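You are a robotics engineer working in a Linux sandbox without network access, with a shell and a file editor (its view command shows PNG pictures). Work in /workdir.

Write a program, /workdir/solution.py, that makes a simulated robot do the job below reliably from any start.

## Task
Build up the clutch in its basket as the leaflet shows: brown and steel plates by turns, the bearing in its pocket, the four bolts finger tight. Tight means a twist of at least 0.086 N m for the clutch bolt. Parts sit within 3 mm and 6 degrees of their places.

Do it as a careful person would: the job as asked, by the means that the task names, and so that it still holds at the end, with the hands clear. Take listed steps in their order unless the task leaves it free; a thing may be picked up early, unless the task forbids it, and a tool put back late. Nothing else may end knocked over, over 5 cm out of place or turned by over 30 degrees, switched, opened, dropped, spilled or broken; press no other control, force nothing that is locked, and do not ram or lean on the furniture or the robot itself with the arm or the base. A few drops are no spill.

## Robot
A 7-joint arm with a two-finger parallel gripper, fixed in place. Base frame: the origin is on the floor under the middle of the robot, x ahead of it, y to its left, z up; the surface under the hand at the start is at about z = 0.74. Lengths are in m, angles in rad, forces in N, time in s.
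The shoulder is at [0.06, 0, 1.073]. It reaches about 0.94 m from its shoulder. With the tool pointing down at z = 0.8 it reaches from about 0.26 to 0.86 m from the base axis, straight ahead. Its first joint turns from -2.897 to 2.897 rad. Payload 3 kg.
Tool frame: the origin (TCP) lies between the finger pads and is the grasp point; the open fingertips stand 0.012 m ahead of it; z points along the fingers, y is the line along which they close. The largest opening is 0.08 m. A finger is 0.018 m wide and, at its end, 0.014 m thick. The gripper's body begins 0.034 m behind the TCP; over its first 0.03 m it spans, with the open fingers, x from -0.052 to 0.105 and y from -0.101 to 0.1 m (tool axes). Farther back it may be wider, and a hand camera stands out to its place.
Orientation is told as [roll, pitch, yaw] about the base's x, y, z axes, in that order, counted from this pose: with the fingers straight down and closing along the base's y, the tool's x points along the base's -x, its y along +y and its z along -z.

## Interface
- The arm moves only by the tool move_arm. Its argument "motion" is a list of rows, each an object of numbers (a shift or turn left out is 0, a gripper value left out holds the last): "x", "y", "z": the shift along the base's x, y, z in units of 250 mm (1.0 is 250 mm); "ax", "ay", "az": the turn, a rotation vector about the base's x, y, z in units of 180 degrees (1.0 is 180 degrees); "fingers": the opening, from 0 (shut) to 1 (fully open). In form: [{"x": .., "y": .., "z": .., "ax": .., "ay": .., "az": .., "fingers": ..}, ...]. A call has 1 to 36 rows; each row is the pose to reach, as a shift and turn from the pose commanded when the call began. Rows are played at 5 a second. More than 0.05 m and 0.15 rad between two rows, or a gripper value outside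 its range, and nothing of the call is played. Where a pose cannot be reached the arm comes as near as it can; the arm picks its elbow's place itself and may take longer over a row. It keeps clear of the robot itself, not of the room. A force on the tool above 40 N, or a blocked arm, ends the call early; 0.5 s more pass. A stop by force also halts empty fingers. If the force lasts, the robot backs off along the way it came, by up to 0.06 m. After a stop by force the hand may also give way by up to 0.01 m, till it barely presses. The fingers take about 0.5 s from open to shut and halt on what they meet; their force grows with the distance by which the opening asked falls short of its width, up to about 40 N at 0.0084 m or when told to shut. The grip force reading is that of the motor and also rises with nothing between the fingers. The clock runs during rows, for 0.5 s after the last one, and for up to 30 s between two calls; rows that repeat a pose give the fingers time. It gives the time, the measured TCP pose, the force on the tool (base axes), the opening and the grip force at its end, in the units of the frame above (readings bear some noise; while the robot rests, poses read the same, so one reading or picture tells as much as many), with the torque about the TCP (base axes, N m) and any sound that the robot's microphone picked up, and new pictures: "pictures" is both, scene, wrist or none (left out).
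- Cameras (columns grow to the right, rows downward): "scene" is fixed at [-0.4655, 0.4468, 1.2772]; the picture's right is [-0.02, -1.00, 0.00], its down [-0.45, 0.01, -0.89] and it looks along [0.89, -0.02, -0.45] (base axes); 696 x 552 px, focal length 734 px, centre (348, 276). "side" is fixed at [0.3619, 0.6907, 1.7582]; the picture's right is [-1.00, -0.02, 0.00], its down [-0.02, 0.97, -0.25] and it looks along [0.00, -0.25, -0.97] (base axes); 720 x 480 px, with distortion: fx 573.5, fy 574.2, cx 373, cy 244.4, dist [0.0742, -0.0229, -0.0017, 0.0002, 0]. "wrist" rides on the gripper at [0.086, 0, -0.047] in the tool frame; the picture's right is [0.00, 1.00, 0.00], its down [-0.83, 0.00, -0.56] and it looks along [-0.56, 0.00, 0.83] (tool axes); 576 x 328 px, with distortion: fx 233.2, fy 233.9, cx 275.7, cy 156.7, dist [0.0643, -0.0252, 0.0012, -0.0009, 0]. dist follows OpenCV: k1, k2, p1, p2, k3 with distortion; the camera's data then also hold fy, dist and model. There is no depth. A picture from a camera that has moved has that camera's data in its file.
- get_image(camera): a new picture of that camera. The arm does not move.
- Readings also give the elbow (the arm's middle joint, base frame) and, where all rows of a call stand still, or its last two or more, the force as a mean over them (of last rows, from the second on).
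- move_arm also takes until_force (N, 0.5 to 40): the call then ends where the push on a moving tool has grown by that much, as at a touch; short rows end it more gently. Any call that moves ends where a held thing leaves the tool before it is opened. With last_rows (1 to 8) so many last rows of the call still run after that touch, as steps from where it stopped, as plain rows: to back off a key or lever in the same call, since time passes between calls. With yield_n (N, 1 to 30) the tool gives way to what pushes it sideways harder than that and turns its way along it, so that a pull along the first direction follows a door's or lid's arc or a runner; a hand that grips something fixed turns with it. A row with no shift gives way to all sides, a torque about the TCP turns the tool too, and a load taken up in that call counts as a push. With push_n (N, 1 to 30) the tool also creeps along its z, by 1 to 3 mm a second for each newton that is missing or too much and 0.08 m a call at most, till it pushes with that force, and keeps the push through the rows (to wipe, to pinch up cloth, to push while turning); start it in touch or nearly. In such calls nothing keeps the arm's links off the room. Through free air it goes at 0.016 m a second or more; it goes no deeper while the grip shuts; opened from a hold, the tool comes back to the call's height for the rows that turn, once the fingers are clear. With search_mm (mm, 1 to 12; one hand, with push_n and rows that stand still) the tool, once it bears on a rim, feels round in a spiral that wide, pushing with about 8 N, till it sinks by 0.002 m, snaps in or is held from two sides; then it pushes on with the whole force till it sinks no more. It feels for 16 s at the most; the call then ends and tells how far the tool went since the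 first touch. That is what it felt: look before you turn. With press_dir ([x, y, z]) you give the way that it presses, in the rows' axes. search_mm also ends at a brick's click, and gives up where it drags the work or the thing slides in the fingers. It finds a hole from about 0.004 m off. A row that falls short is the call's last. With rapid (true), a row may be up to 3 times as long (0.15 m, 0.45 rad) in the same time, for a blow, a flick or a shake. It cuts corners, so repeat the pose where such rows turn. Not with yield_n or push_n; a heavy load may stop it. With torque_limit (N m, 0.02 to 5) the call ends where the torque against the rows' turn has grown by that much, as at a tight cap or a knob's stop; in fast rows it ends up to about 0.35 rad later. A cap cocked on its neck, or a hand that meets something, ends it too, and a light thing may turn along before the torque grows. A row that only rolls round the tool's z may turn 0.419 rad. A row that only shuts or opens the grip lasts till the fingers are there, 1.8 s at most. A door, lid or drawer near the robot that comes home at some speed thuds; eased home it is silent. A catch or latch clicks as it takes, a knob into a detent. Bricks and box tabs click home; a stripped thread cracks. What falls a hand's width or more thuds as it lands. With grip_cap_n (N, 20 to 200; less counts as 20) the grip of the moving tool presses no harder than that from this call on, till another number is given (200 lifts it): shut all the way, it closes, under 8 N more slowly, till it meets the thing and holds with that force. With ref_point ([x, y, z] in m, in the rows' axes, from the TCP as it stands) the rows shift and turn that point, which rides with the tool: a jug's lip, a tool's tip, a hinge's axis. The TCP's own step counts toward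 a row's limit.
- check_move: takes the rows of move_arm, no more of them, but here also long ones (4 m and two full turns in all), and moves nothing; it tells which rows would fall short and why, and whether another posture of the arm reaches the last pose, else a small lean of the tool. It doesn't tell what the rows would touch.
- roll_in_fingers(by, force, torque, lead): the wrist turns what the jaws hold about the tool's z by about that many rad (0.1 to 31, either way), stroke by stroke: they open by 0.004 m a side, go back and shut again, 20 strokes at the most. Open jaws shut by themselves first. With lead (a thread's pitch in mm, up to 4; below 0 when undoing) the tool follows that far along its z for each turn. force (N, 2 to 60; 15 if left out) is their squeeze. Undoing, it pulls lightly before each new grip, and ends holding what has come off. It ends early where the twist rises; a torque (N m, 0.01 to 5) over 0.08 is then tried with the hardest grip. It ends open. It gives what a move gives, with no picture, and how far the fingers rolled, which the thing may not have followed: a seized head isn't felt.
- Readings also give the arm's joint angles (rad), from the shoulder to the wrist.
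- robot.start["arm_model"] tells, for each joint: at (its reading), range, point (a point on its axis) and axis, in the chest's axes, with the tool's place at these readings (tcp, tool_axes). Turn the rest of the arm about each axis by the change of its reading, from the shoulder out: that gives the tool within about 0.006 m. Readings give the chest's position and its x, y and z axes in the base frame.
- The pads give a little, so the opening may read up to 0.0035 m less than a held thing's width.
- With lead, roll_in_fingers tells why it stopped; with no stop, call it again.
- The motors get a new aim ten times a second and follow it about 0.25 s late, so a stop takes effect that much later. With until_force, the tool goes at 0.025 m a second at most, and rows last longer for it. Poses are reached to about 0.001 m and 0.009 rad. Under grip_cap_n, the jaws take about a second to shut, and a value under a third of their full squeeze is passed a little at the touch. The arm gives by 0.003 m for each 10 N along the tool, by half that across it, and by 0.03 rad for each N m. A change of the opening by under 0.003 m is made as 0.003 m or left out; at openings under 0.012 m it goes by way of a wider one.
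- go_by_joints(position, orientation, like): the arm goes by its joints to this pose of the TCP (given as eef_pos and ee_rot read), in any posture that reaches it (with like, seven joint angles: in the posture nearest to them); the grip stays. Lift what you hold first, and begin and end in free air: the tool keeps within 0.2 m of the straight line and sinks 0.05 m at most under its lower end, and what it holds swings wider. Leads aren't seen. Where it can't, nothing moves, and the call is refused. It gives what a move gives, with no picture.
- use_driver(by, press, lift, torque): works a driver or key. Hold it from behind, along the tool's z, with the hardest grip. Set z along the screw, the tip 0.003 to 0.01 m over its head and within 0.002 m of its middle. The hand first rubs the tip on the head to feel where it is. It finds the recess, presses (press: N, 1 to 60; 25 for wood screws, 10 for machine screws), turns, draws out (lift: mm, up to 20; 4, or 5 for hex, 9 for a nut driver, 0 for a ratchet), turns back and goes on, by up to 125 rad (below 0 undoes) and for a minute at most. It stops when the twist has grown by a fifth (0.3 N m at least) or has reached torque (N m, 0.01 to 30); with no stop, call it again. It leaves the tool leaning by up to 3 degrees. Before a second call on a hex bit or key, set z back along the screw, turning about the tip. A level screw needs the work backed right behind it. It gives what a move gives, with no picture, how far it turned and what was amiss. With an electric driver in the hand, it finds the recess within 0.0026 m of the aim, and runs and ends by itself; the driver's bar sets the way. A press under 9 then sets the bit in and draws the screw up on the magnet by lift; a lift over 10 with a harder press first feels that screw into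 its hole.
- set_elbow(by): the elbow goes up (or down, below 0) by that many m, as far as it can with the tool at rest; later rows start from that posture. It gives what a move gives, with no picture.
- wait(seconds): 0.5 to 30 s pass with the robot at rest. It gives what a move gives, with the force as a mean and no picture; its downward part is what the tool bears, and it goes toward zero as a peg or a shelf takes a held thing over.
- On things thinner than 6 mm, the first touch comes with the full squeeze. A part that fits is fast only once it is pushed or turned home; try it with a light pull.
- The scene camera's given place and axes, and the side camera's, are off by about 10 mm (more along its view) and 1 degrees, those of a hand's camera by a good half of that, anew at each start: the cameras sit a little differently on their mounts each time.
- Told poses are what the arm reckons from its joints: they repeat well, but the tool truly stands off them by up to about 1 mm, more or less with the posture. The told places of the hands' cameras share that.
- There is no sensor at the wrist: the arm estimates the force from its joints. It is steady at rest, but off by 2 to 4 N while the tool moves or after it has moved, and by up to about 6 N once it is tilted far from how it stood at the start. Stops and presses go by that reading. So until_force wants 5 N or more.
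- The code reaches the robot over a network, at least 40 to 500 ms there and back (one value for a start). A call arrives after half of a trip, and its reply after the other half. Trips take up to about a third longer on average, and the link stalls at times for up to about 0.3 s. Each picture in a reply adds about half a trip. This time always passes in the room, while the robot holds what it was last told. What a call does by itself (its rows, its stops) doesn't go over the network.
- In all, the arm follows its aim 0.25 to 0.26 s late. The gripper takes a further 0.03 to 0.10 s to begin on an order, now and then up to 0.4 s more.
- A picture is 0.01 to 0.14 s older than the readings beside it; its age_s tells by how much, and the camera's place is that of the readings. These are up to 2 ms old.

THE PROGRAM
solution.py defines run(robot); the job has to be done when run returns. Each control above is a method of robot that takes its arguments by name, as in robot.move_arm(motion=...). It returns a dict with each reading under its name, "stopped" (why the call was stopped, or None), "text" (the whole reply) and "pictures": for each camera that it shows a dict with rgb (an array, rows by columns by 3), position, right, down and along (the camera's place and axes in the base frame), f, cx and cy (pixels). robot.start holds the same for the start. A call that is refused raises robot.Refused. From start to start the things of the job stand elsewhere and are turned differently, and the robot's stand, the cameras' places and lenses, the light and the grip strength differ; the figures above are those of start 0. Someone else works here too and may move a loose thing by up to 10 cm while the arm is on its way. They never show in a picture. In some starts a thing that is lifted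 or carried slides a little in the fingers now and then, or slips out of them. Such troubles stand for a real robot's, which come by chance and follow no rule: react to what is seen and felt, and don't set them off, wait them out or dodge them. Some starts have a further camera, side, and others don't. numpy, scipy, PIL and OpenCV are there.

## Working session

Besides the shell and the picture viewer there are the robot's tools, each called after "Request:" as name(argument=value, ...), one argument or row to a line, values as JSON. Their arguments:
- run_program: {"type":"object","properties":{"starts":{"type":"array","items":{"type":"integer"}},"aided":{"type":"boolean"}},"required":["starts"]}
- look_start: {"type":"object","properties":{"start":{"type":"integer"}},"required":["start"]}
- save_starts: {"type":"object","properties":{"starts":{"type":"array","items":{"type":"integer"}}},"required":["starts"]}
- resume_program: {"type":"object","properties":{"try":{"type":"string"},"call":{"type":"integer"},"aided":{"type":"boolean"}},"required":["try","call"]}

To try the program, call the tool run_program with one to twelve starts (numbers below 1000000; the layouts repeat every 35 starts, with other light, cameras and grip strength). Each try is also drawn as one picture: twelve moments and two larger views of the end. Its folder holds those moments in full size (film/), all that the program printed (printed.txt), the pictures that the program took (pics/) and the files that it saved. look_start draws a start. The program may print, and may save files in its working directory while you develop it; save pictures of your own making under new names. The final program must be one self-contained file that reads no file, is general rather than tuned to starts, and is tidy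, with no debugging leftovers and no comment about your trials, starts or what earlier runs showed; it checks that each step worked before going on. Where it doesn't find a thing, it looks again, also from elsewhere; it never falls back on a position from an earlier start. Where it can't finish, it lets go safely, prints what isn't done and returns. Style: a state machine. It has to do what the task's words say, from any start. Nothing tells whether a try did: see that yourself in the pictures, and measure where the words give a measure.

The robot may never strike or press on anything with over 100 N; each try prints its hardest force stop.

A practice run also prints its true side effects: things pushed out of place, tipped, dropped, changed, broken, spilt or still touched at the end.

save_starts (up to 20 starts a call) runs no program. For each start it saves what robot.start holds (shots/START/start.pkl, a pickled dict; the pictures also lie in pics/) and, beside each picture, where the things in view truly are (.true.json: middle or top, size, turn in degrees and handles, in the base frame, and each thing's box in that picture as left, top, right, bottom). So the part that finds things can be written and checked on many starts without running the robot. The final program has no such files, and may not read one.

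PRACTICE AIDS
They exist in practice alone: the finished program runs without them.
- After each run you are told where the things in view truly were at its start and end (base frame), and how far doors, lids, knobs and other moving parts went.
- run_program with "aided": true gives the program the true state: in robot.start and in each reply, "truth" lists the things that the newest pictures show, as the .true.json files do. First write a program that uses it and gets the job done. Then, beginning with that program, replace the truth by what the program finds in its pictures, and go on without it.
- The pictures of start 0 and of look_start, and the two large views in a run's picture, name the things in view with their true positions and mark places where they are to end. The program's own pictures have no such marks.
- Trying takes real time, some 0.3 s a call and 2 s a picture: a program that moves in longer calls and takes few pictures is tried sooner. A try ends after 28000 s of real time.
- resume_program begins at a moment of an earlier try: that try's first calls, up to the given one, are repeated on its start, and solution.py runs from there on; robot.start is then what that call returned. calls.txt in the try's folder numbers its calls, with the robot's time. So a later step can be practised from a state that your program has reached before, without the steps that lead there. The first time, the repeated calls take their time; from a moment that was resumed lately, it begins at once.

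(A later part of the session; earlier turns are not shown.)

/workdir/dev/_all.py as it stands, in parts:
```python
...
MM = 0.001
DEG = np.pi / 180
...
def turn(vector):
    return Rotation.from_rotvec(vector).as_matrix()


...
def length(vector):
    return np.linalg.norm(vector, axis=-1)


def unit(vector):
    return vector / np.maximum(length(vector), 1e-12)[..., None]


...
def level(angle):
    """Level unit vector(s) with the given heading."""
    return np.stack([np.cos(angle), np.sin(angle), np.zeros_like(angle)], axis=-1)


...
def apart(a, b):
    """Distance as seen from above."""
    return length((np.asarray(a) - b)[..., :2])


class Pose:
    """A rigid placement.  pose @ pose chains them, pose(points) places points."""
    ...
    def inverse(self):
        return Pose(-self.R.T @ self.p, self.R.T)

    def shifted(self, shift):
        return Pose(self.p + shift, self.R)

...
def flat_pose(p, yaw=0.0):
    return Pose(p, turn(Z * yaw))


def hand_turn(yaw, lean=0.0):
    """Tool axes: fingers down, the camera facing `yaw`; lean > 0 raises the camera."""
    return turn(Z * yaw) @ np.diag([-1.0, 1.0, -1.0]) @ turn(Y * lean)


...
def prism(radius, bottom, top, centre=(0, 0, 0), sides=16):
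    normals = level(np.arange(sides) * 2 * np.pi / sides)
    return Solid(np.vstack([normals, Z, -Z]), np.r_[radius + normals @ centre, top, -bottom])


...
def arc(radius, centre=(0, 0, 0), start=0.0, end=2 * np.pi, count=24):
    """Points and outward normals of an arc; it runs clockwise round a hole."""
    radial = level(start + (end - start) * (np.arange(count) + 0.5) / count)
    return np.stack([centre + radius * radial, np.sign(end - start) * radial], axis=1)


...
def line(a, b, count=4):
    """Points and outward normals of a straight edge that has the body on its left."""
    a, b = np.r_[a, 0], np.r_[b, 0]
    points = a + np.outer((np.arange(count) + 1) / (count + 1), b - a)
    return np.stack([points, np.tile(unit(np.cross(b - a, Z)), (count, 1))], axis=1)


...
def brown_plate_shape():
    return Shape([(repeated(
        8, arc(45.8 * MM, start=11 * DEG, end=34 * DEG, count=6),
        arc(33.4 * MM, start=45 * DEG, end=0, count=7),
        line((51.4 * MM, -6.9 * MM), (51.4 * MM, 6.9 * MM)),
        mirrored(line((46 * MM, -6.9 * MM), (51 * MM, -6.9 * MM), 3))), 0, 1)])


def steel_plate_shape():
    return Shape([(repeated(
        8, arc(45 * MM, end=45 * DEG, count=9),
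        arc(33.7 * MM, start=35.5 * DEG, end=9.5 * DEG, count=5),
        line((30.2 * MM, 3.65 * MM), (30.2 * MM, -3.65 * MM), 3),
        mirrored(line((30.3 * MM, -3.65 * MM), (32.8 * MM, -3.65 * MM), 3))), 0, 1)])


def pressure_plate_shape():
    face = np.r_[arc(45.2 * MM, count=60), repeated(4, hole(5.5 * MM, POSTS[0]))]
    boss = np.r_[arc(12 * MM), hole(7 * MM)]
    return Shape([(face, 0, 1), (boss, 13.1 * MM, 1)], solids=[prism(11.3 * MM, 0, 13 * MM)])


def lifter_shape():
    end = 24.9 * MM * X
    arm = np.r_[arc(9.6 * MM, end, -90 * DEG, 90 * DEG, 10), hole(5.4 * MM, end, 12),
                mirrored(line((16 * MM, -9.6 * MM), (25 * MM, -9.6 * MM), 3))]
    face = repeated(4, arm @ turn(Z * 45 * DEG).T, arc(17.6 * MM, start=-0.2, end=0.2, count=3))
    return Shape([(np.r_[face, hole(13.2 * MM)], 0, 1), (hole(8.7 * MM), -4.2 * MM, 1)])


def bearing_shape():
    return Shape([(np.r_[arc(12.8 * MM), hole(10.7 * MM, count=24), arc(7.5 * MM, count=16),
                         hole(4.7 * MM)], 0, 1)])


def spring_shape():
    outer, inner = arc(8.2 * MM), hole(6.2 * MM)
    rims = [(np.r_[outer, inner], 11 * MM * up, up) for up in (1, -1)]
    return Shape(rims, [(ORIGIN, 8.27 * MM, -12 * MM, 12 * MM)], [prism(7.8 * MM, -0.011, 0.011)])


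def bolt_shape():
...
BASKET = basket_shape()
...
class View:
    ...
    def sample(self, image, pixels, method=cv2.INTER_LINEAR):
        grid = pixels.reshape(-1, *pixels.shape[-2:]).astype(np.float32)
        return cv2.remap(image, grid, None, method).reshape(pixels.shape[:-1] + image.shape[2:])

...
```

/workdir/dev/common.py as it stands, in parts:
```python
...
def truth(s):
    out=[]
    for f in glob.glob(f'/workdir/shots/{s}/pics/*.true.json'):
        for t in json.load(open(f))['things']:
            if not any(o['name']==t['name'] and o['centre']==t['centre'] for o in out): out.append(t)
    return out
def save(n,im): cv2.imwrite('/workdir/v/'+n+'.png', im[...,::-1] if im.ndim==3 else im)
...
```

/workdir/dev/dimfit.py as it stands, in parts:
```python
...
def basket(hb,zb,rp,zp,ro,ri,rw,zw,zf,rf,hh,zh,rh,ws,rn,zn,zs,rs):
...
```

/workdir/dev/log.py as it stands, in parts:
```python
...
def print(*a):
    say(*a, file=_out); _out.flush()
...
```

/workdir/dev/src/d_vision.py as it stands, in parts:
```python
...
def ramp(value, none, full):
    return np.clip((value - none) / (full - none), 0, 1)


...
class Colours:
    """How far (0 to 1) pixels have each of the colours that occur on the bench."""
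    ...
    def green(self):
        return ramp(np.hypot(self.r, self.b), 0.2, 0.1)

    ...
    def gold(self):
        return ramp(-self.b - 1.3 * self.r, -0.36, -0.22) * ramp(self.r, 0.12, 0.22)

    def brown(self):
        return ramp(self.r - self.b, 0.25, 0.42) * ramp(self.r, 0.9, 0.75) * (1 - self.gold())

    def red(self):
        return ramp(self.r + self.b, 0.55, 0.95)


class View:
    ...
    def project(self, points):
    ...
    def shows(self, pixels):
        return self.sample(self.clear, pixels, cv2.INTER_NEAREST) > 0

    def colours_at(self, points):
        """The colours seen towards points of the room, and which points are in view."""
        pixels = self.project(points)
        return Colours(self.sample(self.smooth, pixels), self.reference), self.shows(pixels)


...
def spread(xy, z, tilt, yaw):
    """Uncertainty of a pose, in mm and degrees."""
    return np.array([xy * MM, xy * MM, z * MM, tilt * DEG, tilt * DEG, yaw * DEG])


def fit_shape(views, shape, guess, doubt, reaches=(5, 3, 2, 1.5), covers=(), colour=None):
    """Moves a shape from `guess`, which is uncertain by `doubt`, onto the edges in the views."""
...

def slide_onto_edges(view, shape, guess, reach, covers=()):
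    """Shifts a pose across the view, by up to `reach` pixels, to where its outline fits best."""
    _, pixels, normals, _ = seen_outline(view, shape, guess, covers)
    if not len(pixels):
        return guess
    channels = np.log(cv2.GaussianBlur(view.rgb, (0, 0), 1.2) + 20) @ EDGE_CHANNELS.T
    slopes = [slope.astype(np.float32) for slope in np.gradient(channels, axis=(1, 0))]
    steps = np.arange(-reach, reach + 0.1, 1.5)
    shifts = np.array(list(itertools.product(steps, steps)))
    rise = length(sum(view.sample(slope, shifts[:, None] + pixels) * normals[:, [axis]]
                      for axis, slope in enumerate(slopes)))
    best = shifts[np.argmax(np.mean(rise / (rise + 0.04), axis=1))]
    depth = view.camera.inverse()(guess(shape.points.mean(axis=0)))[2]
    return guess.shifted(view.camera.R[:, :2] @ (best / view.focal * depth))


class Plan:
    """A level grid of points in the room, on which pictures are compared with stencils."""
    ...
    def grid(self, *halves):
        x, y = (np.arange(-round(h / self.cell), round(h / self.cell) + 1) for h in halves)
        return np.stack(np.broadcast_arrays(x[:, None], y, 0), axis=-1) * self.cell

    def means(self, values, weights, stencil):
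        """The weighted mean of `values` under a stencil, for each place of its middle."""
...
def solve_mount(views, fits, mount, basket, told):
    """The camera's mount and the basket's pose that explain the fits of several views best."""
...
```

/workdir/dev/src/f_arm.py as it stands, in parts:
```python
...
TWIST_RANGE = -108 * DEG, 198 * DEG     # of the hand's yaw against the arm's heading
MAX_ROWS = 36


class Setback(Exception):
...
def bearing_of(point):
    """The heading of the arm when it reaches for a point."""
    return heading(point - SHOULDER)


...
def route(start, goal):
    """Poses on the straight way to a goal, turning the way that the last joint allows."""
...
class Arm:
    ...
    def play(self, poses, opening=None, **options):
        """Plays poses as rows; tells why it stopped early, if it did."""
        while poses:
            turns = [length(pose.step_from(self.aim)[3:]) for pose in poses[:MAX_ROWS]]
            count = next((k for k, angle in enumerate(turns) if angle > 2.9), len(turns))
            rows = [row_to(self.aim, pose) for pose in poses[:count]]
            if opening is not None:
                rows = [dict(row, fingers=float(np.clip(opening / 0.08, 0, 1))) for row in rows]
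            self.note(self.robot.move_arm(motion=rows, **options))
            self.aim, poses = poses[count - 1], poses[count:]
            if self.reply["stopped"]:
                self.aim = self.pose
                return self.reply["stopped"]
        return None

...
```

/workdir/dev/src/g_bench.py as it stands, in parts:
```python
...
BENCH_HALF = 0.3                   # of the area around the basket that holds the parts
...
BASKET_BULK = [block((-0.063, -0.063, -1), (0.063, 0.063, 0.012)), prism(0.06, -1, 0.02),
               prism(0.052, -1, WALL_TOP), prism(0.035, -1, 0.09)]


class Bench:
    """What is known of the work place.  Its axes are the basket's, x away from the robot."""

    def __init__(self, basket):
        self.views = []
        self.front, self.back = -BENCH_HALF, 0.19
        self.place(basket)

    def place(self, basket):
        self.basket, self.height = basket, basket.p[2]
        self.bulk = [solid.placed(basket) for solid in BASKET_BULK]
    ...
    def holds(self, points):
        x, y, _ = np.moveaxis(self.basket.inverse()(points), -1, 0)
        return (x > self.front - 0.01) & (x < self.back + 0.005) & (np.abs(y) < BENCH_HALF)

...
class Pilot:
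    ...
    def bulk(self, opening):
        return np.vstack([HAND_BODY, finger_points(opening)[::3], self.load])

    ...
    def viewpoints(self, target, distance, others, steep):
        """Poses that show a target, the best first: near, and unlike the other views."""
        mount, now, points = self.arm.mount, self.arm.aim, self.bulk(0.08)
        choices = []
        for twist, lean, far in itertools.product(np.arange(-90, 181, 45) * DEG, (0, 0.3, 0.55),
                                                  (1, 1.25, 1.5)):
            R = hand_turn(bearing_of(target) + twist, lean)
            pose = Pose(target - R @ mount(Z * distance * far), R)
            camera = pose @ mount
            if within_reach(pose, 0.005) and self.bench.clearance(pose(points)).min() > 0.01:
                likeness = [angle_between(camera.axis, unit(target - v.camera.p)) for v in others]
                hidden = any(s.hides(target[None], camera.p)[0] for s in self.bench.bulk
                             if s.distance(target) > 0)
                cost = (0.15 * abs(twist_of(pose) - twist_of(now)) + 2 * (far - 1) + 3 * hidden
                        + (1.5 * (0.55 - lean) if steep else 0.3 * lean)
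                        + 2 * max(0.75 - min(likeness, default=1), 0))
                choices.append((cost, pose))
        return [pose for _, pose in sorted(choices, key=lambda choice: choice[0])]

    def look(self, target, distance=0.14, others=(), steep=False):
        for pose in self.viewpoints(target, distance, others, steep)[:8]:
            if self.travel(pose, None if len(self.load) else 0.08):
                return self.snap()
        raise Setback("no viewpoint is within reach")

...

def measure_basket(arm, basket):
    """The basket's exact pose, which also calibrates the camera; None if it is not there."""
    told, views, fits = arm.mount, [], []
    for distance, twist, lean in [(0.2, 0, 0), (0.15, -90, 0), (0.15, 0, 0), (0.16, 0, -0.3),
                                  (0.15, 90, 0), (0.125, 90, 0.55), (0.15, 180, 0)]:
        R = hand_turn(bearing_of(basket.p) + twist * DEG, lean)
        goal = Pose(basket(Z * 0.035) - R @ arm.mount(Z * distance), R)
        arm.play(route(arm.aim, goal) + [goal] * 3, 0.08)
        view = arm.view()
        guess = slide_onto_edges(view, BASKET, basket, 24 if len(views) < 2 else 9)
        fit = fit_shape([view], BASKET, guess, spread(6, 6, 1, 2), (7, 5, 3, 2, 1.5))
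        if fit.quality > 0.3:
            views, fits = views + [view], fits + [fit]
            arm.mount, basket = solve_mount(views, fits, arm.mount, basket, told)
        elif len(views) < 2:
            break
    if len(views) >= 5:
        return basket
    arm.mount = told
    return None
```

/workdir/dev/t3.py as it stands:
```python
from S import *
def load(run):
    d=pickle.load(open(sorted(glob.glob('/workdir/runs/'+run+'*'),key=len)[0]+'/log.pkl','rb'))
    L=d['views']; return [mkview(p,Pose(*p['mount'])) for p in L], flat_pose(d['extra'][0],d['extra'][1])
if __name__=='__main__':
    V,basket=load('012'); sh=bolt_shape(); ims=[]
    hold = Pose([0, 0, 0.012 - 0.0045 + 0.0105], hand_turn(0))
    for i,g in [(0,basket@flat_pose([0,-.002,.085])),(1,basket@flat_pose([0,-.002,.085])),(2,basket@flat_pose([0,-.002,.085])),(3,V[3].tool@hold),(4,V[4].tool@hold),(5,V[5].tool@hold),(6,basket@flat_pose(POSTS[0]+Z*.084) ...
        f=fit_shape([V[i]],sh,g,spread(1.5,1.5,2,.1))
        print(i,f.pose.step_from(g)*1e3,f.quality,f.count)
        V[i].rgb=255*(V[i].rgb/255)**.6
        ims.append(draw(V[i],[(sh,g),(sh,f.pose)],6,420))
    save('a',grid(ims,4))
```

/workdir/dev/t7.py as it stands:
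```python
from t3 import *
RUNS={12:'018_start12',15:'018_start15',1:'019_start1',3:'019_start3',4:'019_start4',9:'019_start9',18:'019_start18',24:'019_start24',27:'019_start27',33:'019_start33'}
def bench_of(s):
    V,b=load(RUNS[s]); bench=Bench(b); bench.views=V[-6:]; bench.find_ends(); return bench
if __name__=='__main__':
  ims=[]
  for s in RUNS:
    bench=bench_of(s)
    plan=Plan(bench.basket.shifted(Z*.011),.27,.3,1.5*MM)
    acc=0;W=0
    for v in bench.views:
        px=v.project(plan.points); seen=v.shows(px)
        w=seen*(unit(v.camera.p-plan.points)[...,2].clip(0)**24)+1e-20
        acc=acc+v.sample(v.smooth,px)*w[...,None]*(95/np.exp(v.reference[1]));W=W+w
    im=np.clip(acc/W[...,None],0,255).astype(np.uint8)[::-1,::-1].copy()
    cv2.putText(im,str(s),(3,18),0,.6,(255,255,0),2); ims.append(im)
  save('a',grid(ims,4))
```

```bash
cd /workdir/dev; python3 - <<'E'
import re
p='src/g_bench.py'; s=open(p).read()
a=s.index('def measure_basket')
s=s[:a]+'''def measure_basket(arm, basket):
    """The basket's exact pose, which also calibrates the camera; None if it is not there."""
    told, views, fits = arm.mount, [], []
    for tried, (distance, twist, lean) in enumerate(CALIBRATION_VIEWS):
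        if tried - len(views) > 2:
            arm.mount = told
            return None
        R = hand_turn(bearing_of(basket.p) + twist * DEG, lean)
        goal = Pose(basket(Z * 0.035) - R @ arm.mount(Z * distance), R)
        arm.play(route(arm.aim, goal) + [goal] * 3, OPEN)
        view = arm.view()
        depths, reach = ((-12, 0, 12), 36) if len(views) < 3 else ((0,), 12)
        guesses = [slide_onto_edges(view, BASKET, basket.shifted(view.camera.axis * depth * MM), reach)
                   for depth in depths]
        fit = best_fit([view], BASKET, guesses, spread(6, 6, 1, 2), (7, 5, 3, 2, 1.5))
        if fit.quality > 0.35:
            views, fits = views + [view], fits + [fit]
            arm.mount, basket = solve_mount(views, fits, arm.mount, basket, told)
    return basket
'''
s=s.replace('''

class Bench:''','''CALIBRATION_VIEWS = [(0.2, 0, 0), (0.15, -90, 0), (0.15, 0, 0), (0.16, 0, -0.3),   # distance,
                     (0.15, 90, 0), (0.125, 90, 0.55), (0.15, 180, 0)]             # twist, lean


class Bench:''',1)
s=s.replace("prism(0.035, -1, 0.09)]\nCALIB","prism(0.035, -1, 0.09)]\nCALIB")
s=s.replace("(x > self.front - 0.01) & (x < self.back + 0.005)","(x > self.front + 0.006) & (x < self.back - 0.004)")
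s=s.replace("self.bulk(0.08)","self.bulk(OPEN)").replace("else 0.08)","else OPEN)")
open(p,'w').write(s)
p='src/f_arm.py'; s=open(p).read()
s=s.replace("MAX_ROWS = 36\n","MAX_ROWS = 36\nOPEN = 0.08\n").replace("opening / 0.08","opening / OPEN")
open(p,'w').write(s)
p='src/d_vision.py'; s=open(p).read()
s=s.replace('''def slide_onto_edges(''','''def best_fit(views, shape, guesses, doubt, *options, **named):
    fits = [fit_shape(views, shape, guess, doubt, *options, **named) for guess in guesses]
    return max(fits, key=lambda fit: fit.quality)


def slide_onto_edges(''')
open(p,'w').write(s)
E
cat > src/e_kinds.py <<'E'


# ---------------------------------------------------------- kinds of parts

@dataclass(eq=False)
class Kind:
    """How a kind of part looks and how it is held.  Heights count from its shape's origin."""
    name: str
    shape: Shape
    colour: object     # of the ring that it shows from above,
    inner: float       # between this radius
    radius: float      # and this
    foot: float        # how far down it reaches
    symmetry: int      # how many of its turns are alike; 0 if it is round
    tips: float        # how high the fingertips hold it
    width: float       # the opening at which they meet it
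    room: float        # the opening with which they pass it
    floor: float       # how low they may go in the basket when they set it in

    @property
    def ring(self):
        """Whether it is held from inside."""
        return self.room < self.width

    @property
    def slender(self):
        """Whether it can lie on its side."""
        return self.radius < 10 * MM

    @property
    def body_colour(self):
        """The colour that tells its edges from others, if it has a telling one."""
        return self.colour if self.slender else None


def kind(name, shape, colour, symmetry, **sizes):
    sizes = {key: size * MM for key, size in sizes.items()}
    return Kind(name, shape, colour, symmetry=symmetry, **sizes)


BROWN = kind("brown plate", brown_plate_shape(), Colours.brown, 8, inner=33.4, radius=45.8,
             foot=3, tips=-5.5, width=41.1, room=31, floor=43)
STEEL = kind("steel plate", steel_plate_shape(), Colours.grey, 8, inner=33, radius=45,
             foot=2, tips=-5.5, width=34.6, room=26, floor=43)
PRESSURE = kind("pressure plate", pressure_plate_shape(), Colours.grey, 4, inner=0, radius=45,
                foot=5, tips=6, width=23, room=34, floor=50)
SPRING = kind("spring", spring_shape(), Colours.red, 0, inner=0, radius=8.3,
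              foot=12, tips=3, width=15.8, room=25, floor=62.3)
LIFTER = kind("lifter plate", lifter_shape(), Colours.gold, 4, inner=9, radius=28,
              foot=6, tips=-5, width=42.9, room=54, floor=62.3)
BEARING = kind("bearing", bearing_shape(), Colours.grey, 0, inner=0, radius=13,
               foot=10, tips=-4.5, width=24.7, room=34, floor=78.5)
BOLT = kind("bolt", bolt_shape(), Colours.black, 0, inner=0, radius=7,
            foot=12.3, tips=6.5, width=11.5, room=22, floor=84.5)

BEARING_TOP = 85 * MM
STEPS = [(kind, height * MM) for kind, height in [      # with the heights at which they end
    (BROWN, 29.6), (STEEL, 31.6), (BROWN, 34.6), (STEEL, 36.6), (BROWN, 39.6), (STEEL, 41.6),
    (BROWN, 44.6), (PRESSURE, 49.4), *[(SPRING, 61.3)] * 4, (LIFTER, 79), (BEARING, 85),
    *[(BOLT, 78.4)] * 4]]
E
cat > src/h_find.py <<'E'


# ----------------------------------------------------------- finding parts

RAIL_TOP, RAIL_INNER, RAIL_OUTER, RACK_FLOOR = 10 * MM, 22.5 * MM, 28.5 * MM, 3 * MM
BOLT_RACK_TOP = 15.5 * MM


def spot(bench, views, kind, around=None):
    """The places at which the views show the colour of a kind, the likeliest first."""
    centre, half = (bench.basket.p, BENCH_HALF) if around is None else (around, kind.radius + 0.04)
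    scores = []
    for height in (7 * MM, 21 * MM) if kind is BOLT else (10 * MM,):
        plan = Plan(Pose([*centre[:2], bench.height + height], bench.basket.R), half, half, 1.5 * MM)
        radii = length(plan.grid(kind.radius + 0.012, kind.radius + 0.012))
        beyond = np.maximum(kind.inner - radii, radii - kind.radius)
        face, border = beyond <= 0, (beyond > 2 * MM) & (beyond < 10 * MM)
        total, weight = 0, 1e-3
        for view in views:
            colours, seen = view.colours_at(plan.points)
            seen &= apart(plan.points, bench.basket.p) > 0.058
            likeness, ground = kind.colour(colours), np.maximum(colours.green(), colours.brown())
            trust = plan.means(1, seen, face) ** 4 * unit(view.camera.p - plan.points)[..., 2] ** 6
            total += trust * (plan.means(likeness, seen, face) - plan.means(likeness, seen, border)) \
                * plan.means(0.3 + 0.7 * ground, seen, border)
            weight += trust
        scores.append(total / weight * bench.holds(plan.points))
    score = np.max(scores, axis=0)
    peaks = score == ndimage.maximum_filter(score, int(1.2 * kind.radius / plan.cell) + 5)
    peaks &= score > 0.12
    order = np.argsort(-score[peaks])
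    return list(zip(score[peaks][order], plan.points[peaks][order]))


def on_its_side(place, towards, rise=0.0):
    """A slender part whose top points `towards` a heading and whose foot rises by an angle."""
    return Pose(place, turn(Z * towards) @ turn(Y * (np.pi / 2 + rise)))


def postures(kind, ground):
    """The poses in which a part may rest around a point of the bench, and their doubt."""
    headings = np.arange(12) * 30 * DEG
    if kind is BOLT:
        lying = [on_its_side(ground + Z * 7.3 * MM - level(h) * 4.5 * MM, h, 10 * DEG)
                 for h in headings]
        return [(lying, spread(3, 1, 5, 15)),
                ([Pose(ground + Z * BOLT_RACK_TOP)], spread(3, 0.5, 1, 1))]
    if kind is SPRING:
        lying = [on_its_side(ground + Z * kind.radius, h) for h in headings[:6]]
        return [(lying, spread(3, 0.5, 1, 15)),
                ([Pose(ground + Z * kind.foot)], spread(3, 0.3, 0.3, 1))]
    yaws = np.arange(0, 2 * np.pi / kind.symmetry, 15 * DEG) if kind.symmetry else [0]
    flat = [flat_pose(ground + Z * (kind.foot + height), yaw)
            for yaw in yaws for height in (0, RAIL_TOP)]
    tilt = np.arctan(RAIL_TOP / (1.4 * kind.radius))
    tilted = [Pose(ground + Z * (kind.foot + 0.7 * RAIL_TOP), turn(level(h) * tilt) @ turn(Z * yaw))
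              for yaw in yaws for h in headings[::2]]
    return [(flat, spread(3, 0.7, 0.4, 8)), (tilted, spread(3, 3, 5, 8))]


def colour_share(views, kind, pose):
    """How much of a part's face has its colour, in the view that shows it best."""
    radii = np.linspace(kind.inner, kind.radius, 5)[1:-1] * (0.5 if kind.slender else 1)
    points = pose(np.concatenate([arc(radius)[:, 0] for radius in radii]))
    looks = [view.colours_at(points[None]) for view in views]
    return max(np.sum(kind.colour(colours) * seen) / max(seen.sum(), 10) for colours, seen in looks)


def measure(bench, views, kind, place):
    """The pose of the part near a place, fitted to the views; None if there is none."""
    places = [p for _, p in spot(bench, views, kind, place) if apart(p, place) < 0.02] or [place]
    ground = np.r_[places[0][:2], bench.height]
    options = dict(covers=bench.covers, colour=kind.body_colour)
    fits = []
    for guesses, doubt in postures(kind, ground):
        rough = best_fit(views, kind.shape, guesses, doubt, (7, 4, 2.5), **options)
        fits.append(fit_shape(views, kind.shape, rough.pose, doubt, (3, 2, 1.5), **options))
    return fits
E
cat > t11.py <<'E'
from t7 import *
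import time,sys
N={'friction plate':BROWN,'steel plate':STEEL,'pressure plate':PRESSURE,'clutch spring':SPRING,'lifter plate':LIFTER,'release bearing':BEARING,'clutch bolt':BOLT}
CNT={BROWN:4,STEEL:3,SPRING:4,BOLT:4}
if __name__=='__main__':
 B={s:bench_of(s) for s in RUNS}
 for name,k in N.items():
  if sys.argv[1:] and not any(a in name for a in sys.argv[1:]): continue
  print(name)
  for s in RUNS:
    bench=B[s];T=[t for t in truth(s) if t['name']==name]; out=[]
    for sc,p in spot(bench,bench.views,k)[:CNT.get(k,1)+1]:
        V=sorted([v for v in bench.views if v.shows(v.project(p[None]))[0]],key=lambda v:length(v.camera.p-p))[:2]
        t0=time.time();F=measure(bench,V,k,p);dt=time.time()-t0;f=max(F,key=lambda f:f.quality)
        t=min(T,key=lambda t:apart(t['centre'],p))
        out.append('%.2f q%s c%.1f %s'%(sc,'/'.join('%02d'%(100*x.quality) for x in F),colour_share(V,k,f.pose),('(%.1f t%d/%d)'%(apart(t['centre'],f.pose.p)*1e3,round(f.pose.tilt/DEG),t['tilt']) if apart(t['centre'],p)<.02 else '[%d,%d t%d]'%(*bench.basket.inverse()(p)[:2]*1e3,f.pose.tilt/DEG))))
    print('  ',s,' | '.join(out))
  print(dt)
E
time python3 t11.py
```

```text
friction plate
   12 0.45 q73/73 c0.9 (1.2 t0/0) | 0.36 q82/82 c0.5 (0.8 t0/0) | 0.35 q67/67 c0.8 (0.9 t0/0) | 0.30 q83/84 c0.3 (0.7 t0/0) | 0.18 q19/20 c0.7 [-94,-211 t3]
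   15 0.43 q66/67 c1.0 (0.4 t1/0) | 0.37 q76/75 c0.7 (0.6 t1/0) | 0.34 q82/82 c0.3 (0.4 t0/0) | 0.27 q69/69 c0.8 (0.6 t1/0) | 0.18 q15/15 c0.8 [60,-241 t9]
   1 0.41 q65/65 c1.0 (0.4 t1/0) | 0.39 q79/79 c0.7 (0.7 t0/0) | 0.36 q80/80 c0.6 (0.7 t0/0) | 0.30 q69/70 c1.0 (0.4 t1/0) | 0.17 q16/18 c0.6 [25,-282 t7]
   3 0.38 q74/74 c0.9 (0.2 t1/0) | 0.37 q83/83 c0.5 (0.7 t1/0) | 0.29 q78/78 c0.5 (0.7 t1/0) | 0.26 q73/73 c0.7 (0.6 t0/0) | 0.17 q12/14 c0.5 [76,-241 t8]
   4 0.40 q73/74 c0.6 (0.5 t2/0) | 0.38 q78/78 c0.7 (0.3 t1/0) | 0.31 q69/69 c0.8 (0.5 t0/0) | 0.30 q79/79 c0.4 (0.3 t1/0) | 0.19 q09/10 c0.2 [223,258 t10]
   9 0.59 q40/74 c1.0 (0.7 t7/7) | 0.57 q55/79 c0.7 (0.3 t6/7) | 0.44 q75/75 c1.0 (0.4 t0/0) | 0.33 q81/81 c0.3 (0.7 t1/0) | 0.29 q21/18 c0.4 [230,259 t0]
   18 0.51 q48/77 c0.9 (0.4 t9/9) | 0.35 q79/79 c0.8 (0.4 t1/0) | 0.31 q87/87 c0.2 (0.4 t0/0) | 0.27 q72/73 c0.6 (0.1 t0/0) | 0.18 q16/17 c0.7 [-97,-209 t15]
   24 0.42 q71/71 c1.0 (0.8 t0/0) | 0.35 q84/84 c0.4 (1.4 t0/0) | 0.34 q86/86 c0.4 (1.5 t0/0) | 0.29 q73/74 c0.7 (1.2 t0/0) | 0.19 q16/17 c0.2 [-141,-283 t17]
   27 0.56 q47/79 c0.9 (0.4 t7/8) | 0.42 q78/78 c0.9 (0.5 t0/0) | 0.33 q88/88 c0.3 (0.5 t0/0) | 0.28 q80/80 c0.7 (0.4 t0/0) | 0.21 q15/18 c0.7 [64,-211 t11]
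   33 0.43 q76/76 c0.6 (0.4 t1/0) | 0.41 q75/75 c0.9 (0.5 t1/0) | 0.38 q77/77 c0.3 (0.6 t0/0) | 0.27 q75/75 c0.5 (0.4 t0/0) | 0.21 q13/15 c0.7 [57,-241 t14]
0.32802653312683105
steel plate
   12 0.93 q81/81 c1.0 (1.3 t1/0) | 0.91 q84/84 c1.0 (0.6 t0/0) | 0.82 q56/84 c1.0 (0.5 t7/7) | 0.49 q46/46 c1.0 [154,-36 t0]
   15 0.92 q81/81 c1.0 (0.6 t0/0) | 0.90 q78/78 c1.0 (0.3 t0/0) | 0.83 q45/81 c1.0 (0.3 t10/10) | 0.45 q42/42 c1.0 [129,-34 t0]
   1 0.93 q80/80 c1.0 (0.5 t0/0) | 0.92 q76/76 c1.0 (0.7 t0/0) | 0.90 q85/85 c1.0 (0.2 t0/0) | 0.46 q42/42 c1.0 [164,33 t0]
   3 0.93 q84/84 c1.0 (0.4 t0/0) | 0.93 q83/83 c1.0 (0.5 t0/0) | 0.76 q40/79 c1.0 (0.3 t11/11) | 0.49 q45/45 c1.0 [155,-8 t0]
   4 0.94 q82/82 c1.0 (0.7 t0/0) | 0.93 q77/77 c1.0 (0.5 t0/0) | 0.82 q49/82 c1.0 (0.6 t7/8) | 0.48 q44/43 c1.0 [129,105 t0]
   9 0.93 q89/89 c1.0 (0.3 t0/0) | 0.92 q89/89 c1.0 (0.5 t0/0) | 0.90 q95/95 c1.0 (0.5 t0/0) | 0.46 q45/45 c1.0 [153,-23 t0]
   18 0.92 q88/88 c1.0 (0.9 t0/0) | 0.91 q87/87 c1.0 (0.9 t0/0) | 0.90 q93/93 c1.0 (0.3 t0/0) | 0.46 q46/46 c1.0 [116,28 t0]
   24 0.88 q91/91 c1.0 (1.0 t0/0) | 0.78 q29/72 c1.0 (0.6 t11/11) | 0.71 q28/74 c1.0 (1.0 t13/13) | 0.48 q44/44 c1.0 [154,-12 t0]
   27 0.91 q90/90 c1.0 (0.5 t0/0) | 0.83 q49/79 c1.0 (0.6 t8/8) | 0.80 q49/86 c1.0 (0.9 t9/9) | 0.47 q46/46 c1.0 [138,0 t0]
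   33 0.90 q82/82 c1.0 (0.9 t0/0) | 0.89 q84/84 c1.0 (0.2 t0/0) | 0.77 q44/82 c1.0 (0.3 t11/10) | 0.46 q45/45 c1.0 [132,4 t0]
0.3520951271057129
pressure plate
   12 0.92 q81/82 c0.9 (0.9 t1/0) | 0.46 q25/39 c0.3 [168,-166 t6]
   15 0.89 q79/80 c0.9 (0.7 t0/0) | 0.48 q23/39 c0.3 [141,-222 t10]
   1 0.88 q78/79 c0.9 (0.9 t0/0) | 0.47 q40/43 c0.3 [98,-231 t0]
   3 0.94 q82/82 c0.9 (0.2 t1/0) | 0.47 q41/42 c0.3 [-13,-228 t0]
   4 0.93 q83/82 c0.9 (0.4 t0/0) | 0.48 q26/40 c0.3 [130,-193 t7]
   9 0.89 q84/85 c0.9 (0.7 t0/0) | 0.46 q43/43 c0.3 [-145,-197 t0]
   18 0.91 q85/85 c0.9 (0.2 t0/0) | 0.48 q44/45 c0.3 [109,-223 t0]
   24 0.92 q82/82 c0.9 (0.7 t0/0) | 0.47 q43/46 c0.3 [112,-199 t1]
   27 0.90 q84/84 c0.9 (0.8 t0/0) | 0.46 q28/42 c0.3 [148,-229 t9]
   33 0.90 q84/84 c0.9 (0.3 t0/0) | 0.46 q23/39 c0.3 [144,-227 t10]
0.3147873878479004
clutch spring
   12 0.77 q40/70 c1.0 (1.2 t0/0) | 0.77 q41/70 c1.0 (1.2 t0/0) | 0.76 q31/72 c1.0 (0.9 t0/0) | 0.76 q41/67 c1.0 (0.2 t0/0)
   15 0.81 q42/60 c1.0 (0.4 t0/0) | 0.73 q32/66 c1.0 (0.4 t0/0) | 0.72 q38/66 c1.0 (0.2 t0/0) | 0.69 q44/67 c1.0 (0.5 t0/0)
   1 0.75 q42/55 c1.0 (0.4 t0/0) | 0.74 q46/65 c1.0 (0.3 t0/0) | 0.72 q46/61 c1.0 (1.0 t0/0) | 0.66 q41/66 c1.0 (0.6 t0/0)
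   3 0.79 q37/70 c1.0 (0.5 t0/0) | 0.76 q35/73 c1.0 (0.1 t0/0) | 0.73 q35/67 c1.0 (0.2 t0/0) | 0.64 q54/67 c1.0 (1.0 t0/0)
   4 0.68 q43/67 c1.0 (0.4 t0/0) | 0.68 q42/69 c1.0 (0.1 t0/0) | 0.67 q50/61 c1.0 (0.6 t0/0) | 0.61 q43/64 c1.0 (0.2 t0/0)
   9 0.76 q44/77 c1.0 (0.2 t0/0) | 0.74 q42/76 c1.0 (0.8 t0/0) | 0.74 q36/72 c1.0 (0.7 t0/0) | 0.65 q35/74 c1.0 (0.8 t0/0)
   18 0.76 q53/78 c0.8 (1.0 t0/0) | 0.74 q37/71 c1.0 (0.5 t0/0) | 0.73 q35/75 c1.0 (0.9 t0/0) | 0.72 q42/71 c1.0 (0.9 t0/0)
   24 0.77 q33/68 c1.0 (1.0 t0/0) | 0.75 q34/68 c1.0 (0.9 t0/0) | 0.73 q37/74 c1.0 (0.6 t0/0) | 0.70 q35/69 c1.0 (0.3 t0/0)
   27 0.72 q39/73 c1.0 (0.6 t0/0) | 0.71 q49/76 c1.0 (0.3 t0/0) | 0.67 q49/71 c1.0 (0.7 t0/0) | 0.67 q49/72 c1.0 (0.6 t0/0)
   33 0.78 q41/76 c1.0 (0.5 t0/0) | 0.73 q37/77 c1.0 (0.5 t0/0) | 0.70 q43/72 c1.0 (0.1 t0/0) | 0.67 q50/73 c1.0 (0.7 t0/0)
0.08901453018188477
lifter plate
   12 0.32 q25/27 c0.8 (4.4 t22/0)
   15 0.46 q51/84 c0.9 (0.6 t14/14)
   1 0.31 q22/27 c0.8 (6.7 t14/0)
   3 0.29 q79/79 c0.9 (0.4 t0/0)
   4 0.37 q87/87 c0.8 (0.5 t1/0)
   9 0.50 q40/91 c1.0 (0.9 t18/18)
   18 0.44 q50/90 c0.9 (0.6 t13/13)
   24 0.41 q62/90 c0.9 (1.1 t14/15)
   27 0.34 q91/91 c0.8 (1.0 t0/0)
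   33 0.44 q41/89 c0.9 (0.9 t16/17)
0.554157018661499
release bearing
   12 0.71 q89/60 c0.7 (1.1 t0/0) | 0.40 q20/21 c1.0 [243,-196 t28]
   15 0.85 q87/58 c0.7 (0.5 t0/0) | 0.50 q14/14 c1.0 [217,174 t0]
   1 0.87 q84/61 c0.7 (0.1 t0/0) | 0.39 q23/23 c0.8 [132,-207 t29]
   3 0.81 q89/52 c0.7 (0.5 t0/0) | 0.37 q16/18 c1.0 [-43,-202 t35]
   4 0.82 q89/59 c0.7 (0.1 t0/0) | 0.42 q25/24 c0.9 [217,-237 t0]
   9 0.74 q92/59 c0.7 (0.4 t0/0) | 0.38 q26/24 c0.9 [-24,-268 t0]
   18 0.74 q91/55 c0.7 (1.1 t0/0) | 0.45 q14/18 c1.0 [224,202 t28]
   24 0.83 q90/65 c0.7 (0.4 t0/0) | 0.41 q16/18 c1.0 [235,201 t28]
   27 0.82 q87/64 c0.7 (0.5 t0/0) | 0.38 q29/28 c0.9 [-25,-268 t0]
   33 0.74 q91/66 c0.7 (0.8 t0/0) | 0.53 q29/30 c1.0 [224,215 t28]
0.049072980880737305
clutch bolt
   12 0.68 q53/15 c1.0 [68,-82 t98] | 0.67 q47/27 c0.9 [75,-141 t102] | 0.62 q58/18 c1.0 (0.7 t109/100) | 0.62 q51/25 c0.9 (0.5 t100/100) | 0.41 q27/17 c1.0 [-235,130 t98]
   15 0.78 q50/18 c1.0 (0.9 t98/100) | 0.70 q45/20 c1.0 (0.3 t105/100) | 0.66 q24/54 c1.0 [90,-119 t0] | 0.57 q57/25 c1.0 [49,-72 t103] | 0.33 q47/24 c1.0 [58,-7 t101]
   1 0.78 q48/25 c1.0 [142,-52 t100] | 0.75 q51/15 c1.0 [59,-88 t98] | 0.66 q22/46 c0.7 (0.4 t0/0) | 0.55 q52/07 c1.0 (0.5 t105/100) | 0.35 q03/03 c1.0 [-232,-39 t100]
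   3 0.78 q63/20 c1.0 [59,-77 t104] | 0.76 q50/26 c1.0 (1.0 t101/100) | 0.75 q65/32 c1.0 (1.0 t103/100) | 0.65 q42/20 c1.0 [30,-139 t102] | 0.34 q36/33 c0.8 [58,-5 t101]
   4 0.76 q62/13 c1.0 (1.4 t107/100) | 0.71 q39/18 c1.0 [1,-144 t106] | 0.63 q56/18 c1.0 (1.6 t101/100) | 0.51 q42/18 c1.0 [70,-37 t104] | 0.30 q44/28 c1.0 [58,0 t99]
   9 0.67 q23/56 c1.0 [40,-118 t0] | 0.66 q55/25 c1.0 (0.0 t103/100) | 0.61 q49/19 c0.9 [83,-100 t102] | 0.60 q25/63 c0.9 (0.7 t0/0) | 0.31 q06/07 c0.2 [-232,-64 t0]
   18 0.79 q56/24 c1.0 [112,-67 t100] | 0.71 q60/25 c1.0 (1.3 t104/100) | 0.59 q52/23 c1.0 [47,-72 t104] | 0.53 q53/25 c1.0 (2.1 t108/113) | 0.38 q16/15 c0.9 [-232,280 t100]
   24 0.69 q64/29 c1.0 [123,-89 t99] | 0.67 q28/75 c1.0 (0.7 t0/0) | 0.57 q61/19 c1.0 [46,-73 t99] | 0.56 q63/06 c1.0 (0.6 t111/110) | 0.35 q12/04 c0.8 [-232,-41 t98]
   27 0.65 q56/18 c1.0 [107,-66 t98] | 0.63 q51/26 c0.9 [172,-130 t95] | 0.61 q60/22 c1.0 (0.4 t98/100) | 0.48 q51/17 c1.0 (1.2 t101/101) | 0.37 q21/21 c0.8 [-232,141 t99]
   33 0.77 q61/31 c1.0 (1.1 t103/100) | 0.75 q60/23 c1.0 (1.1 t102/100) | 0.68 q25/56 c1.0 [40,-118 t0] | 0.56 q62/24 c1.0 [73,-148 t103] | 0.31 q56/28 c1.0 [58,-5 t99]
0.1620950698852539
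real	1m34.699s
user	1m35.001s
sys	0m0.475s
```

```bash
cd /workdir/dev; cat > t12.py <<'E'
from t7 import *
ims=[]
for s,c in [(12,(90,-223)),(9,(60,222)),(18,(-147,20)),(3,(-150,110))]:
  bench=bench_of(s)
  p=bench.basket([c[0]*MM,c[1]*MM,.01])
  V=sorted([v for v in bench.views if v.shows(v.project(p[None]))[0]],key=lambda v:length(v.camera.p-p))[:2]
  for v in V:
    plan=Plan(Pose(p,bench.basket.R),.05,.05,.25*MM)
    im=np.clip(v.sample(v.rgb,v.project(plan.points),cv2.INTER_CUBIC)*(95/np.exp(v.reference[1])),0,255).astype(np.uint8)[::-1,::-1].copy()
    for k in range(0,401,40): cv2.line(im,(k,0),(k,8+8*(k==200)),(255,255,0)); cv2.line(im,(0,k),(8+8*(k==200),k),(255,255,0))
    cv2.putText(im,str(np.round(bench.basket.R.T@(v.camera.p-p)*1e3)),(20,390),0,.5,(255,255,0),1)
    ims.append(im)
save('a',grid(ims,4))
for s in RUNS:
    bench=bench_of(s); t=[t for t in truth(s) if t['name']=='friction plate' and t['tilt']<1][0]
    p=np.array(t['centre']); v=min(bench.views,key=lambda v:length(v.camera.p-p))
    o=[]
    for r in (.04,.008):
        c,seen=v.colours_at((p+arc(r,count=60)[:,0])[None]); o+=[np.percentile(x[seen],[20,50,80]) for x in (c.r,c.b,c.light)]
    print(s,*o)
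E
python3 t12.py
```

```text
12 [0.43 0.56 0.59] [-0.16 -0.12  0.01] [-0.25 -0.15  0.08] [0.44 0.45 0.47] [-0.17 -0.16 -0.16] [0.13 0.22 0.26]
15 [0.43 0.57 0.59] [-0.16 -0.11  0.02] [-0.24 -0.14  0.12] [0.45 0.46 0.48] [-0.18 -0.17 -0.16] [0.19 0.3  0.34]
1 [0.5  0.58 0.63] [-0.15 -0.08  0.  ] [-0.12 -0.04  0.11] [0.51 0.53 0.54] [-0.19 -0.18 -0.17] [0.24 0.27 0.39]
3 [0.44 0.58 0.59] [-0.15 -0.13  0.02] [-0.24 -0.18  0.08] [0.44 0.45 0.46] [-0.15 -0.15 -0.14] [0.11 0.23 0.31]
4 [0.47 0.56 0.6 ] [-0.16 -0.1  -0.01] [-0.23 -0.16  0.04] [0.46 0.48 0.49] [-0.16 -0.15 -0.15] [0.12 0.24 0.32]
9 [0.45 0.59 0.6 ] [-0.16 -0.14  0.  ] [-0.21 -0.14  0.03] [0.47 0.48 0.49] [-0.18 -0.17 -0.16] [0.18 0.23 0.3 ]
18 [0.42 0.56 0.58] [-0.15 -0.12  0.03] [-0.22 -0.14  0.12] [0.43 0.43 0.44] [-0.13 -0.13 -0.12] [0.3  0.3  0.32]
24 [0.47 0.58 0.61] [-0.15 -0.1   0.01] [-0.26 -0.22  0.04] [0.47 0.48 0.5 ] [-0.17 -0.17 -0.16] [0.1  0.17 0.3 ]
27 [0.45 0.57 0.59] [-0.16 -0.13  0.01] [-0.24 -0.16  0.08] [0.46 0.47 0.48] [-0.18 -0.16 -0.15] [0.17 0.23 0.33]
33 [0.46 0.55 0.59] [-0.16 -0.11  0.  ] [-0.24 -0.19 -0.01] [0.45 0.46 0.46] [-0.16 -0.15 -0.15] [0.11 0.15 0.27]
```

View /workdir/v/a.png

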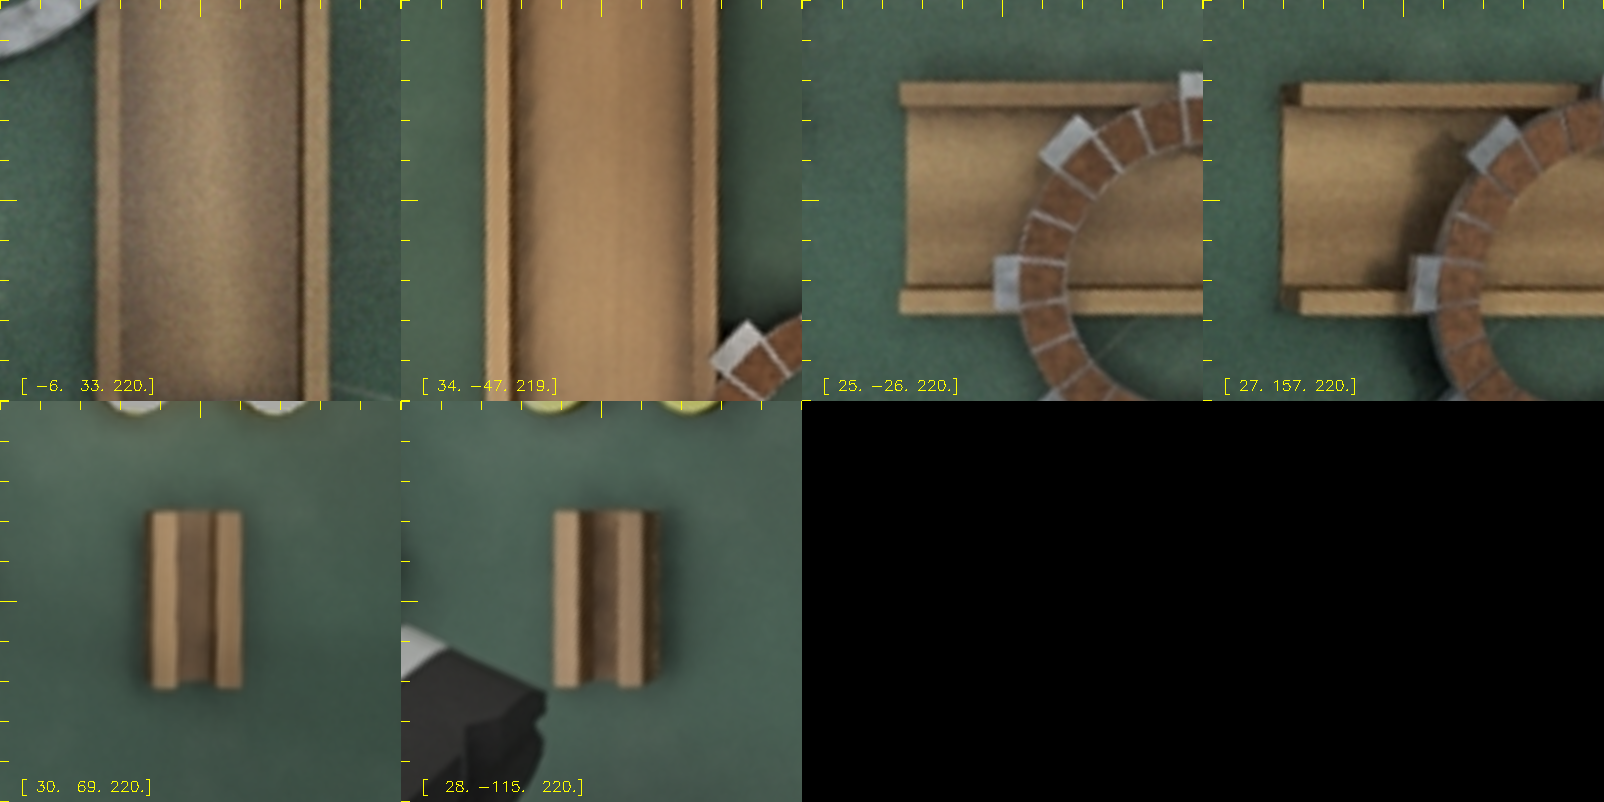

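```bash
cd /workdir/dev; python3 - <<'E'
p='src/d_vision.py'; s=open(p).read()
a=s.index('    def brown(self):'); b=s.index('    def red(self):')
s=s[:a]+'''    def wood(self):
        return ramp(self.r - self.b, 0.25, 0.42) * ramp(self.r, 1.05, 0.9) * (1 - self.gold())

    def brown(self):
        return self.wood() * ramp(self.r - 0.3 * self.light, 0.4, 0.55)

'''+s[b:]
open(p,'w').write(s)
p='src/e_kinds.py'; s=open(p).read()
s=s.replace("Colours.gold, 4, inner=9, radius=28","Colours.gold, 4, inner=0, radius=33")
open(p,'w').write(s)
p='src/h_find.py'; s=open(p).read()
s=s.replace("colours.brown())","colours.wood())")
s=s.replace("    peaks &= score > 0.12\n","    peaks &= (score > 0.12) & (apart(plan.points, bench.basket.p) > 0.063)\n")
open(p,'w').write(s)
E
python3 t11.py friction lifter | cut -c1-230
```

```text
friction plate
   12 0.46 q73/73 c0.6 (1.2 t0/0) | 0.40 q67/67 c0.2 (0.9 t0/0) | 0.39 q82/82 c0.0 (0.8 t0/0) | 0.34 q83/84 c0.0 (0.7 t0/0) | 0.16 q19/21 c0.3 [-73,202 t9]
   15 0.38 q67/67 c0.5 (0.4 t1/0) | 0.37 q76/76 c0.2 (0.6 t1/0) | 0.34 q69/69 c0.2 (0.6 t0/0) | 0.33 q82/82 c0.0 (0.4 t0/0) | 0.16 q17/17 c0.4 [-65,276 t6]
   1 0.38 q65/65 c0.8 (0.4 t1/0) | 0.35 q79/79 c0.1 (0.7 t0/0) | 0.32 q69/70 c0.4 (0.4 t1/0) | 0.30 q80/80 c0.0 (0.7 t0/0) | 0.16 q14/17 c0.6 [25,-279 t9]
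   3 0.40 q74/74 c0.4 (0.2 t1/0) | 0.39 q83/83 c0.0 (0.7 t1/0) | 0.37 q73/73 c0.0 (0.6 t0/0) | 0.36 q78/78 c0.0 (0.7 t1/0) | 0.15 q16/20 c0.2 [-147,148 t7]
   4 0.38 q73/74 c0.0 (0.5 t2/0) | 0.37 q78/78 c0.2 (0.3 t1/0) | 0.33 q79/79 c0.0 (0.3 t1/0) | 0.31 q69/69 c0.1 (0.5 t0/0) | 0.15 q15/21 c0.5 [-74,202 t17]
   9 0.56 q40/74 c0.6 (0.7 t7/7) | 0.52 q55/79 c0.1 (0.3 t6/7) | 0.44 q75/75 c0.5 (0.4 t0/0) | 0.39 q81/81 c0.0 (0.7 t1/0) | 0.19 q18/18 c0.6 [115,203 t15]
   18 0.53 q48/77 c0.3 (0.4 t9/9) | 0.37 q72/73 c0.0 (0.1 t0/0) | 0.36 q87/87 c0.0 (0.4 t0/0) | 0.35 q79/79 c0.2 (0.4 t1/0) | 0.14 q18/21 c0.3 [-63,275 t7]
   24 0.41 q71/71 c0.4 (0.8 t0/0) | 0.36 q84/84 c0.0 (1.4 t0/0) | 0.35 q73/74 c0.1 (1.2 t0/0) | 0.35 q86/86 c0.0 (1.5 t0/0) | 0.15 q19/22 c0.7 [-62,277 t12]
   27 0.51 q47/79 c0.5 (0.4 t7/8) | 0.44 q77/78 c0.3 (0.5 t0/0) | 0.39 q88/88 c0.0 (0.5 t0/0) | 0.37 q80/80 c0.1 (0.4 t0/0) | 0.14 q21/23 c0.4 [-61,276 t8]
   33 0.45 q75/75 c0.4 (0.5 t1/0) | 0.42 q76/76 c0.1 (0.4 t1/0) | 0.41 q77/77 c0.0 (0.6 t0/0) | 0.37 q75/75 c0.0 (0.4 t0/0) | 0.17 q15/18 c0.4 [-70,276 t6]
0.17588520050048828
lifter plate
   12 0.47 q86/87 c0.7 (0.6 t0/0)
   15 0.62 q50/84 c0.9 (0.6 t13/14)
   1 0.50 q82/82 c0.7 (0.6 t1/0)
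   3 0.42 q79/79 c0.7 (0.4 t0/0)
   4 0.47 q87/87 c0.7 (0.5 t1/0)
   9 0.64 q40/91 c0.9 (0.9 t18/18)
   18 0.54 q50/90 c0.8 (0.6 t13/13) | 0.12 q23/28 c0.3 [235,89 t15]
   24 0.58 q63/90 c0.9 (1.1 t14/15)
   27 0.51 q91/91 c0.7 (1.0 t0/0)
   33 0.55 q41/89 c0.8 (0.9 t16/17)
0.5642778873443604
```

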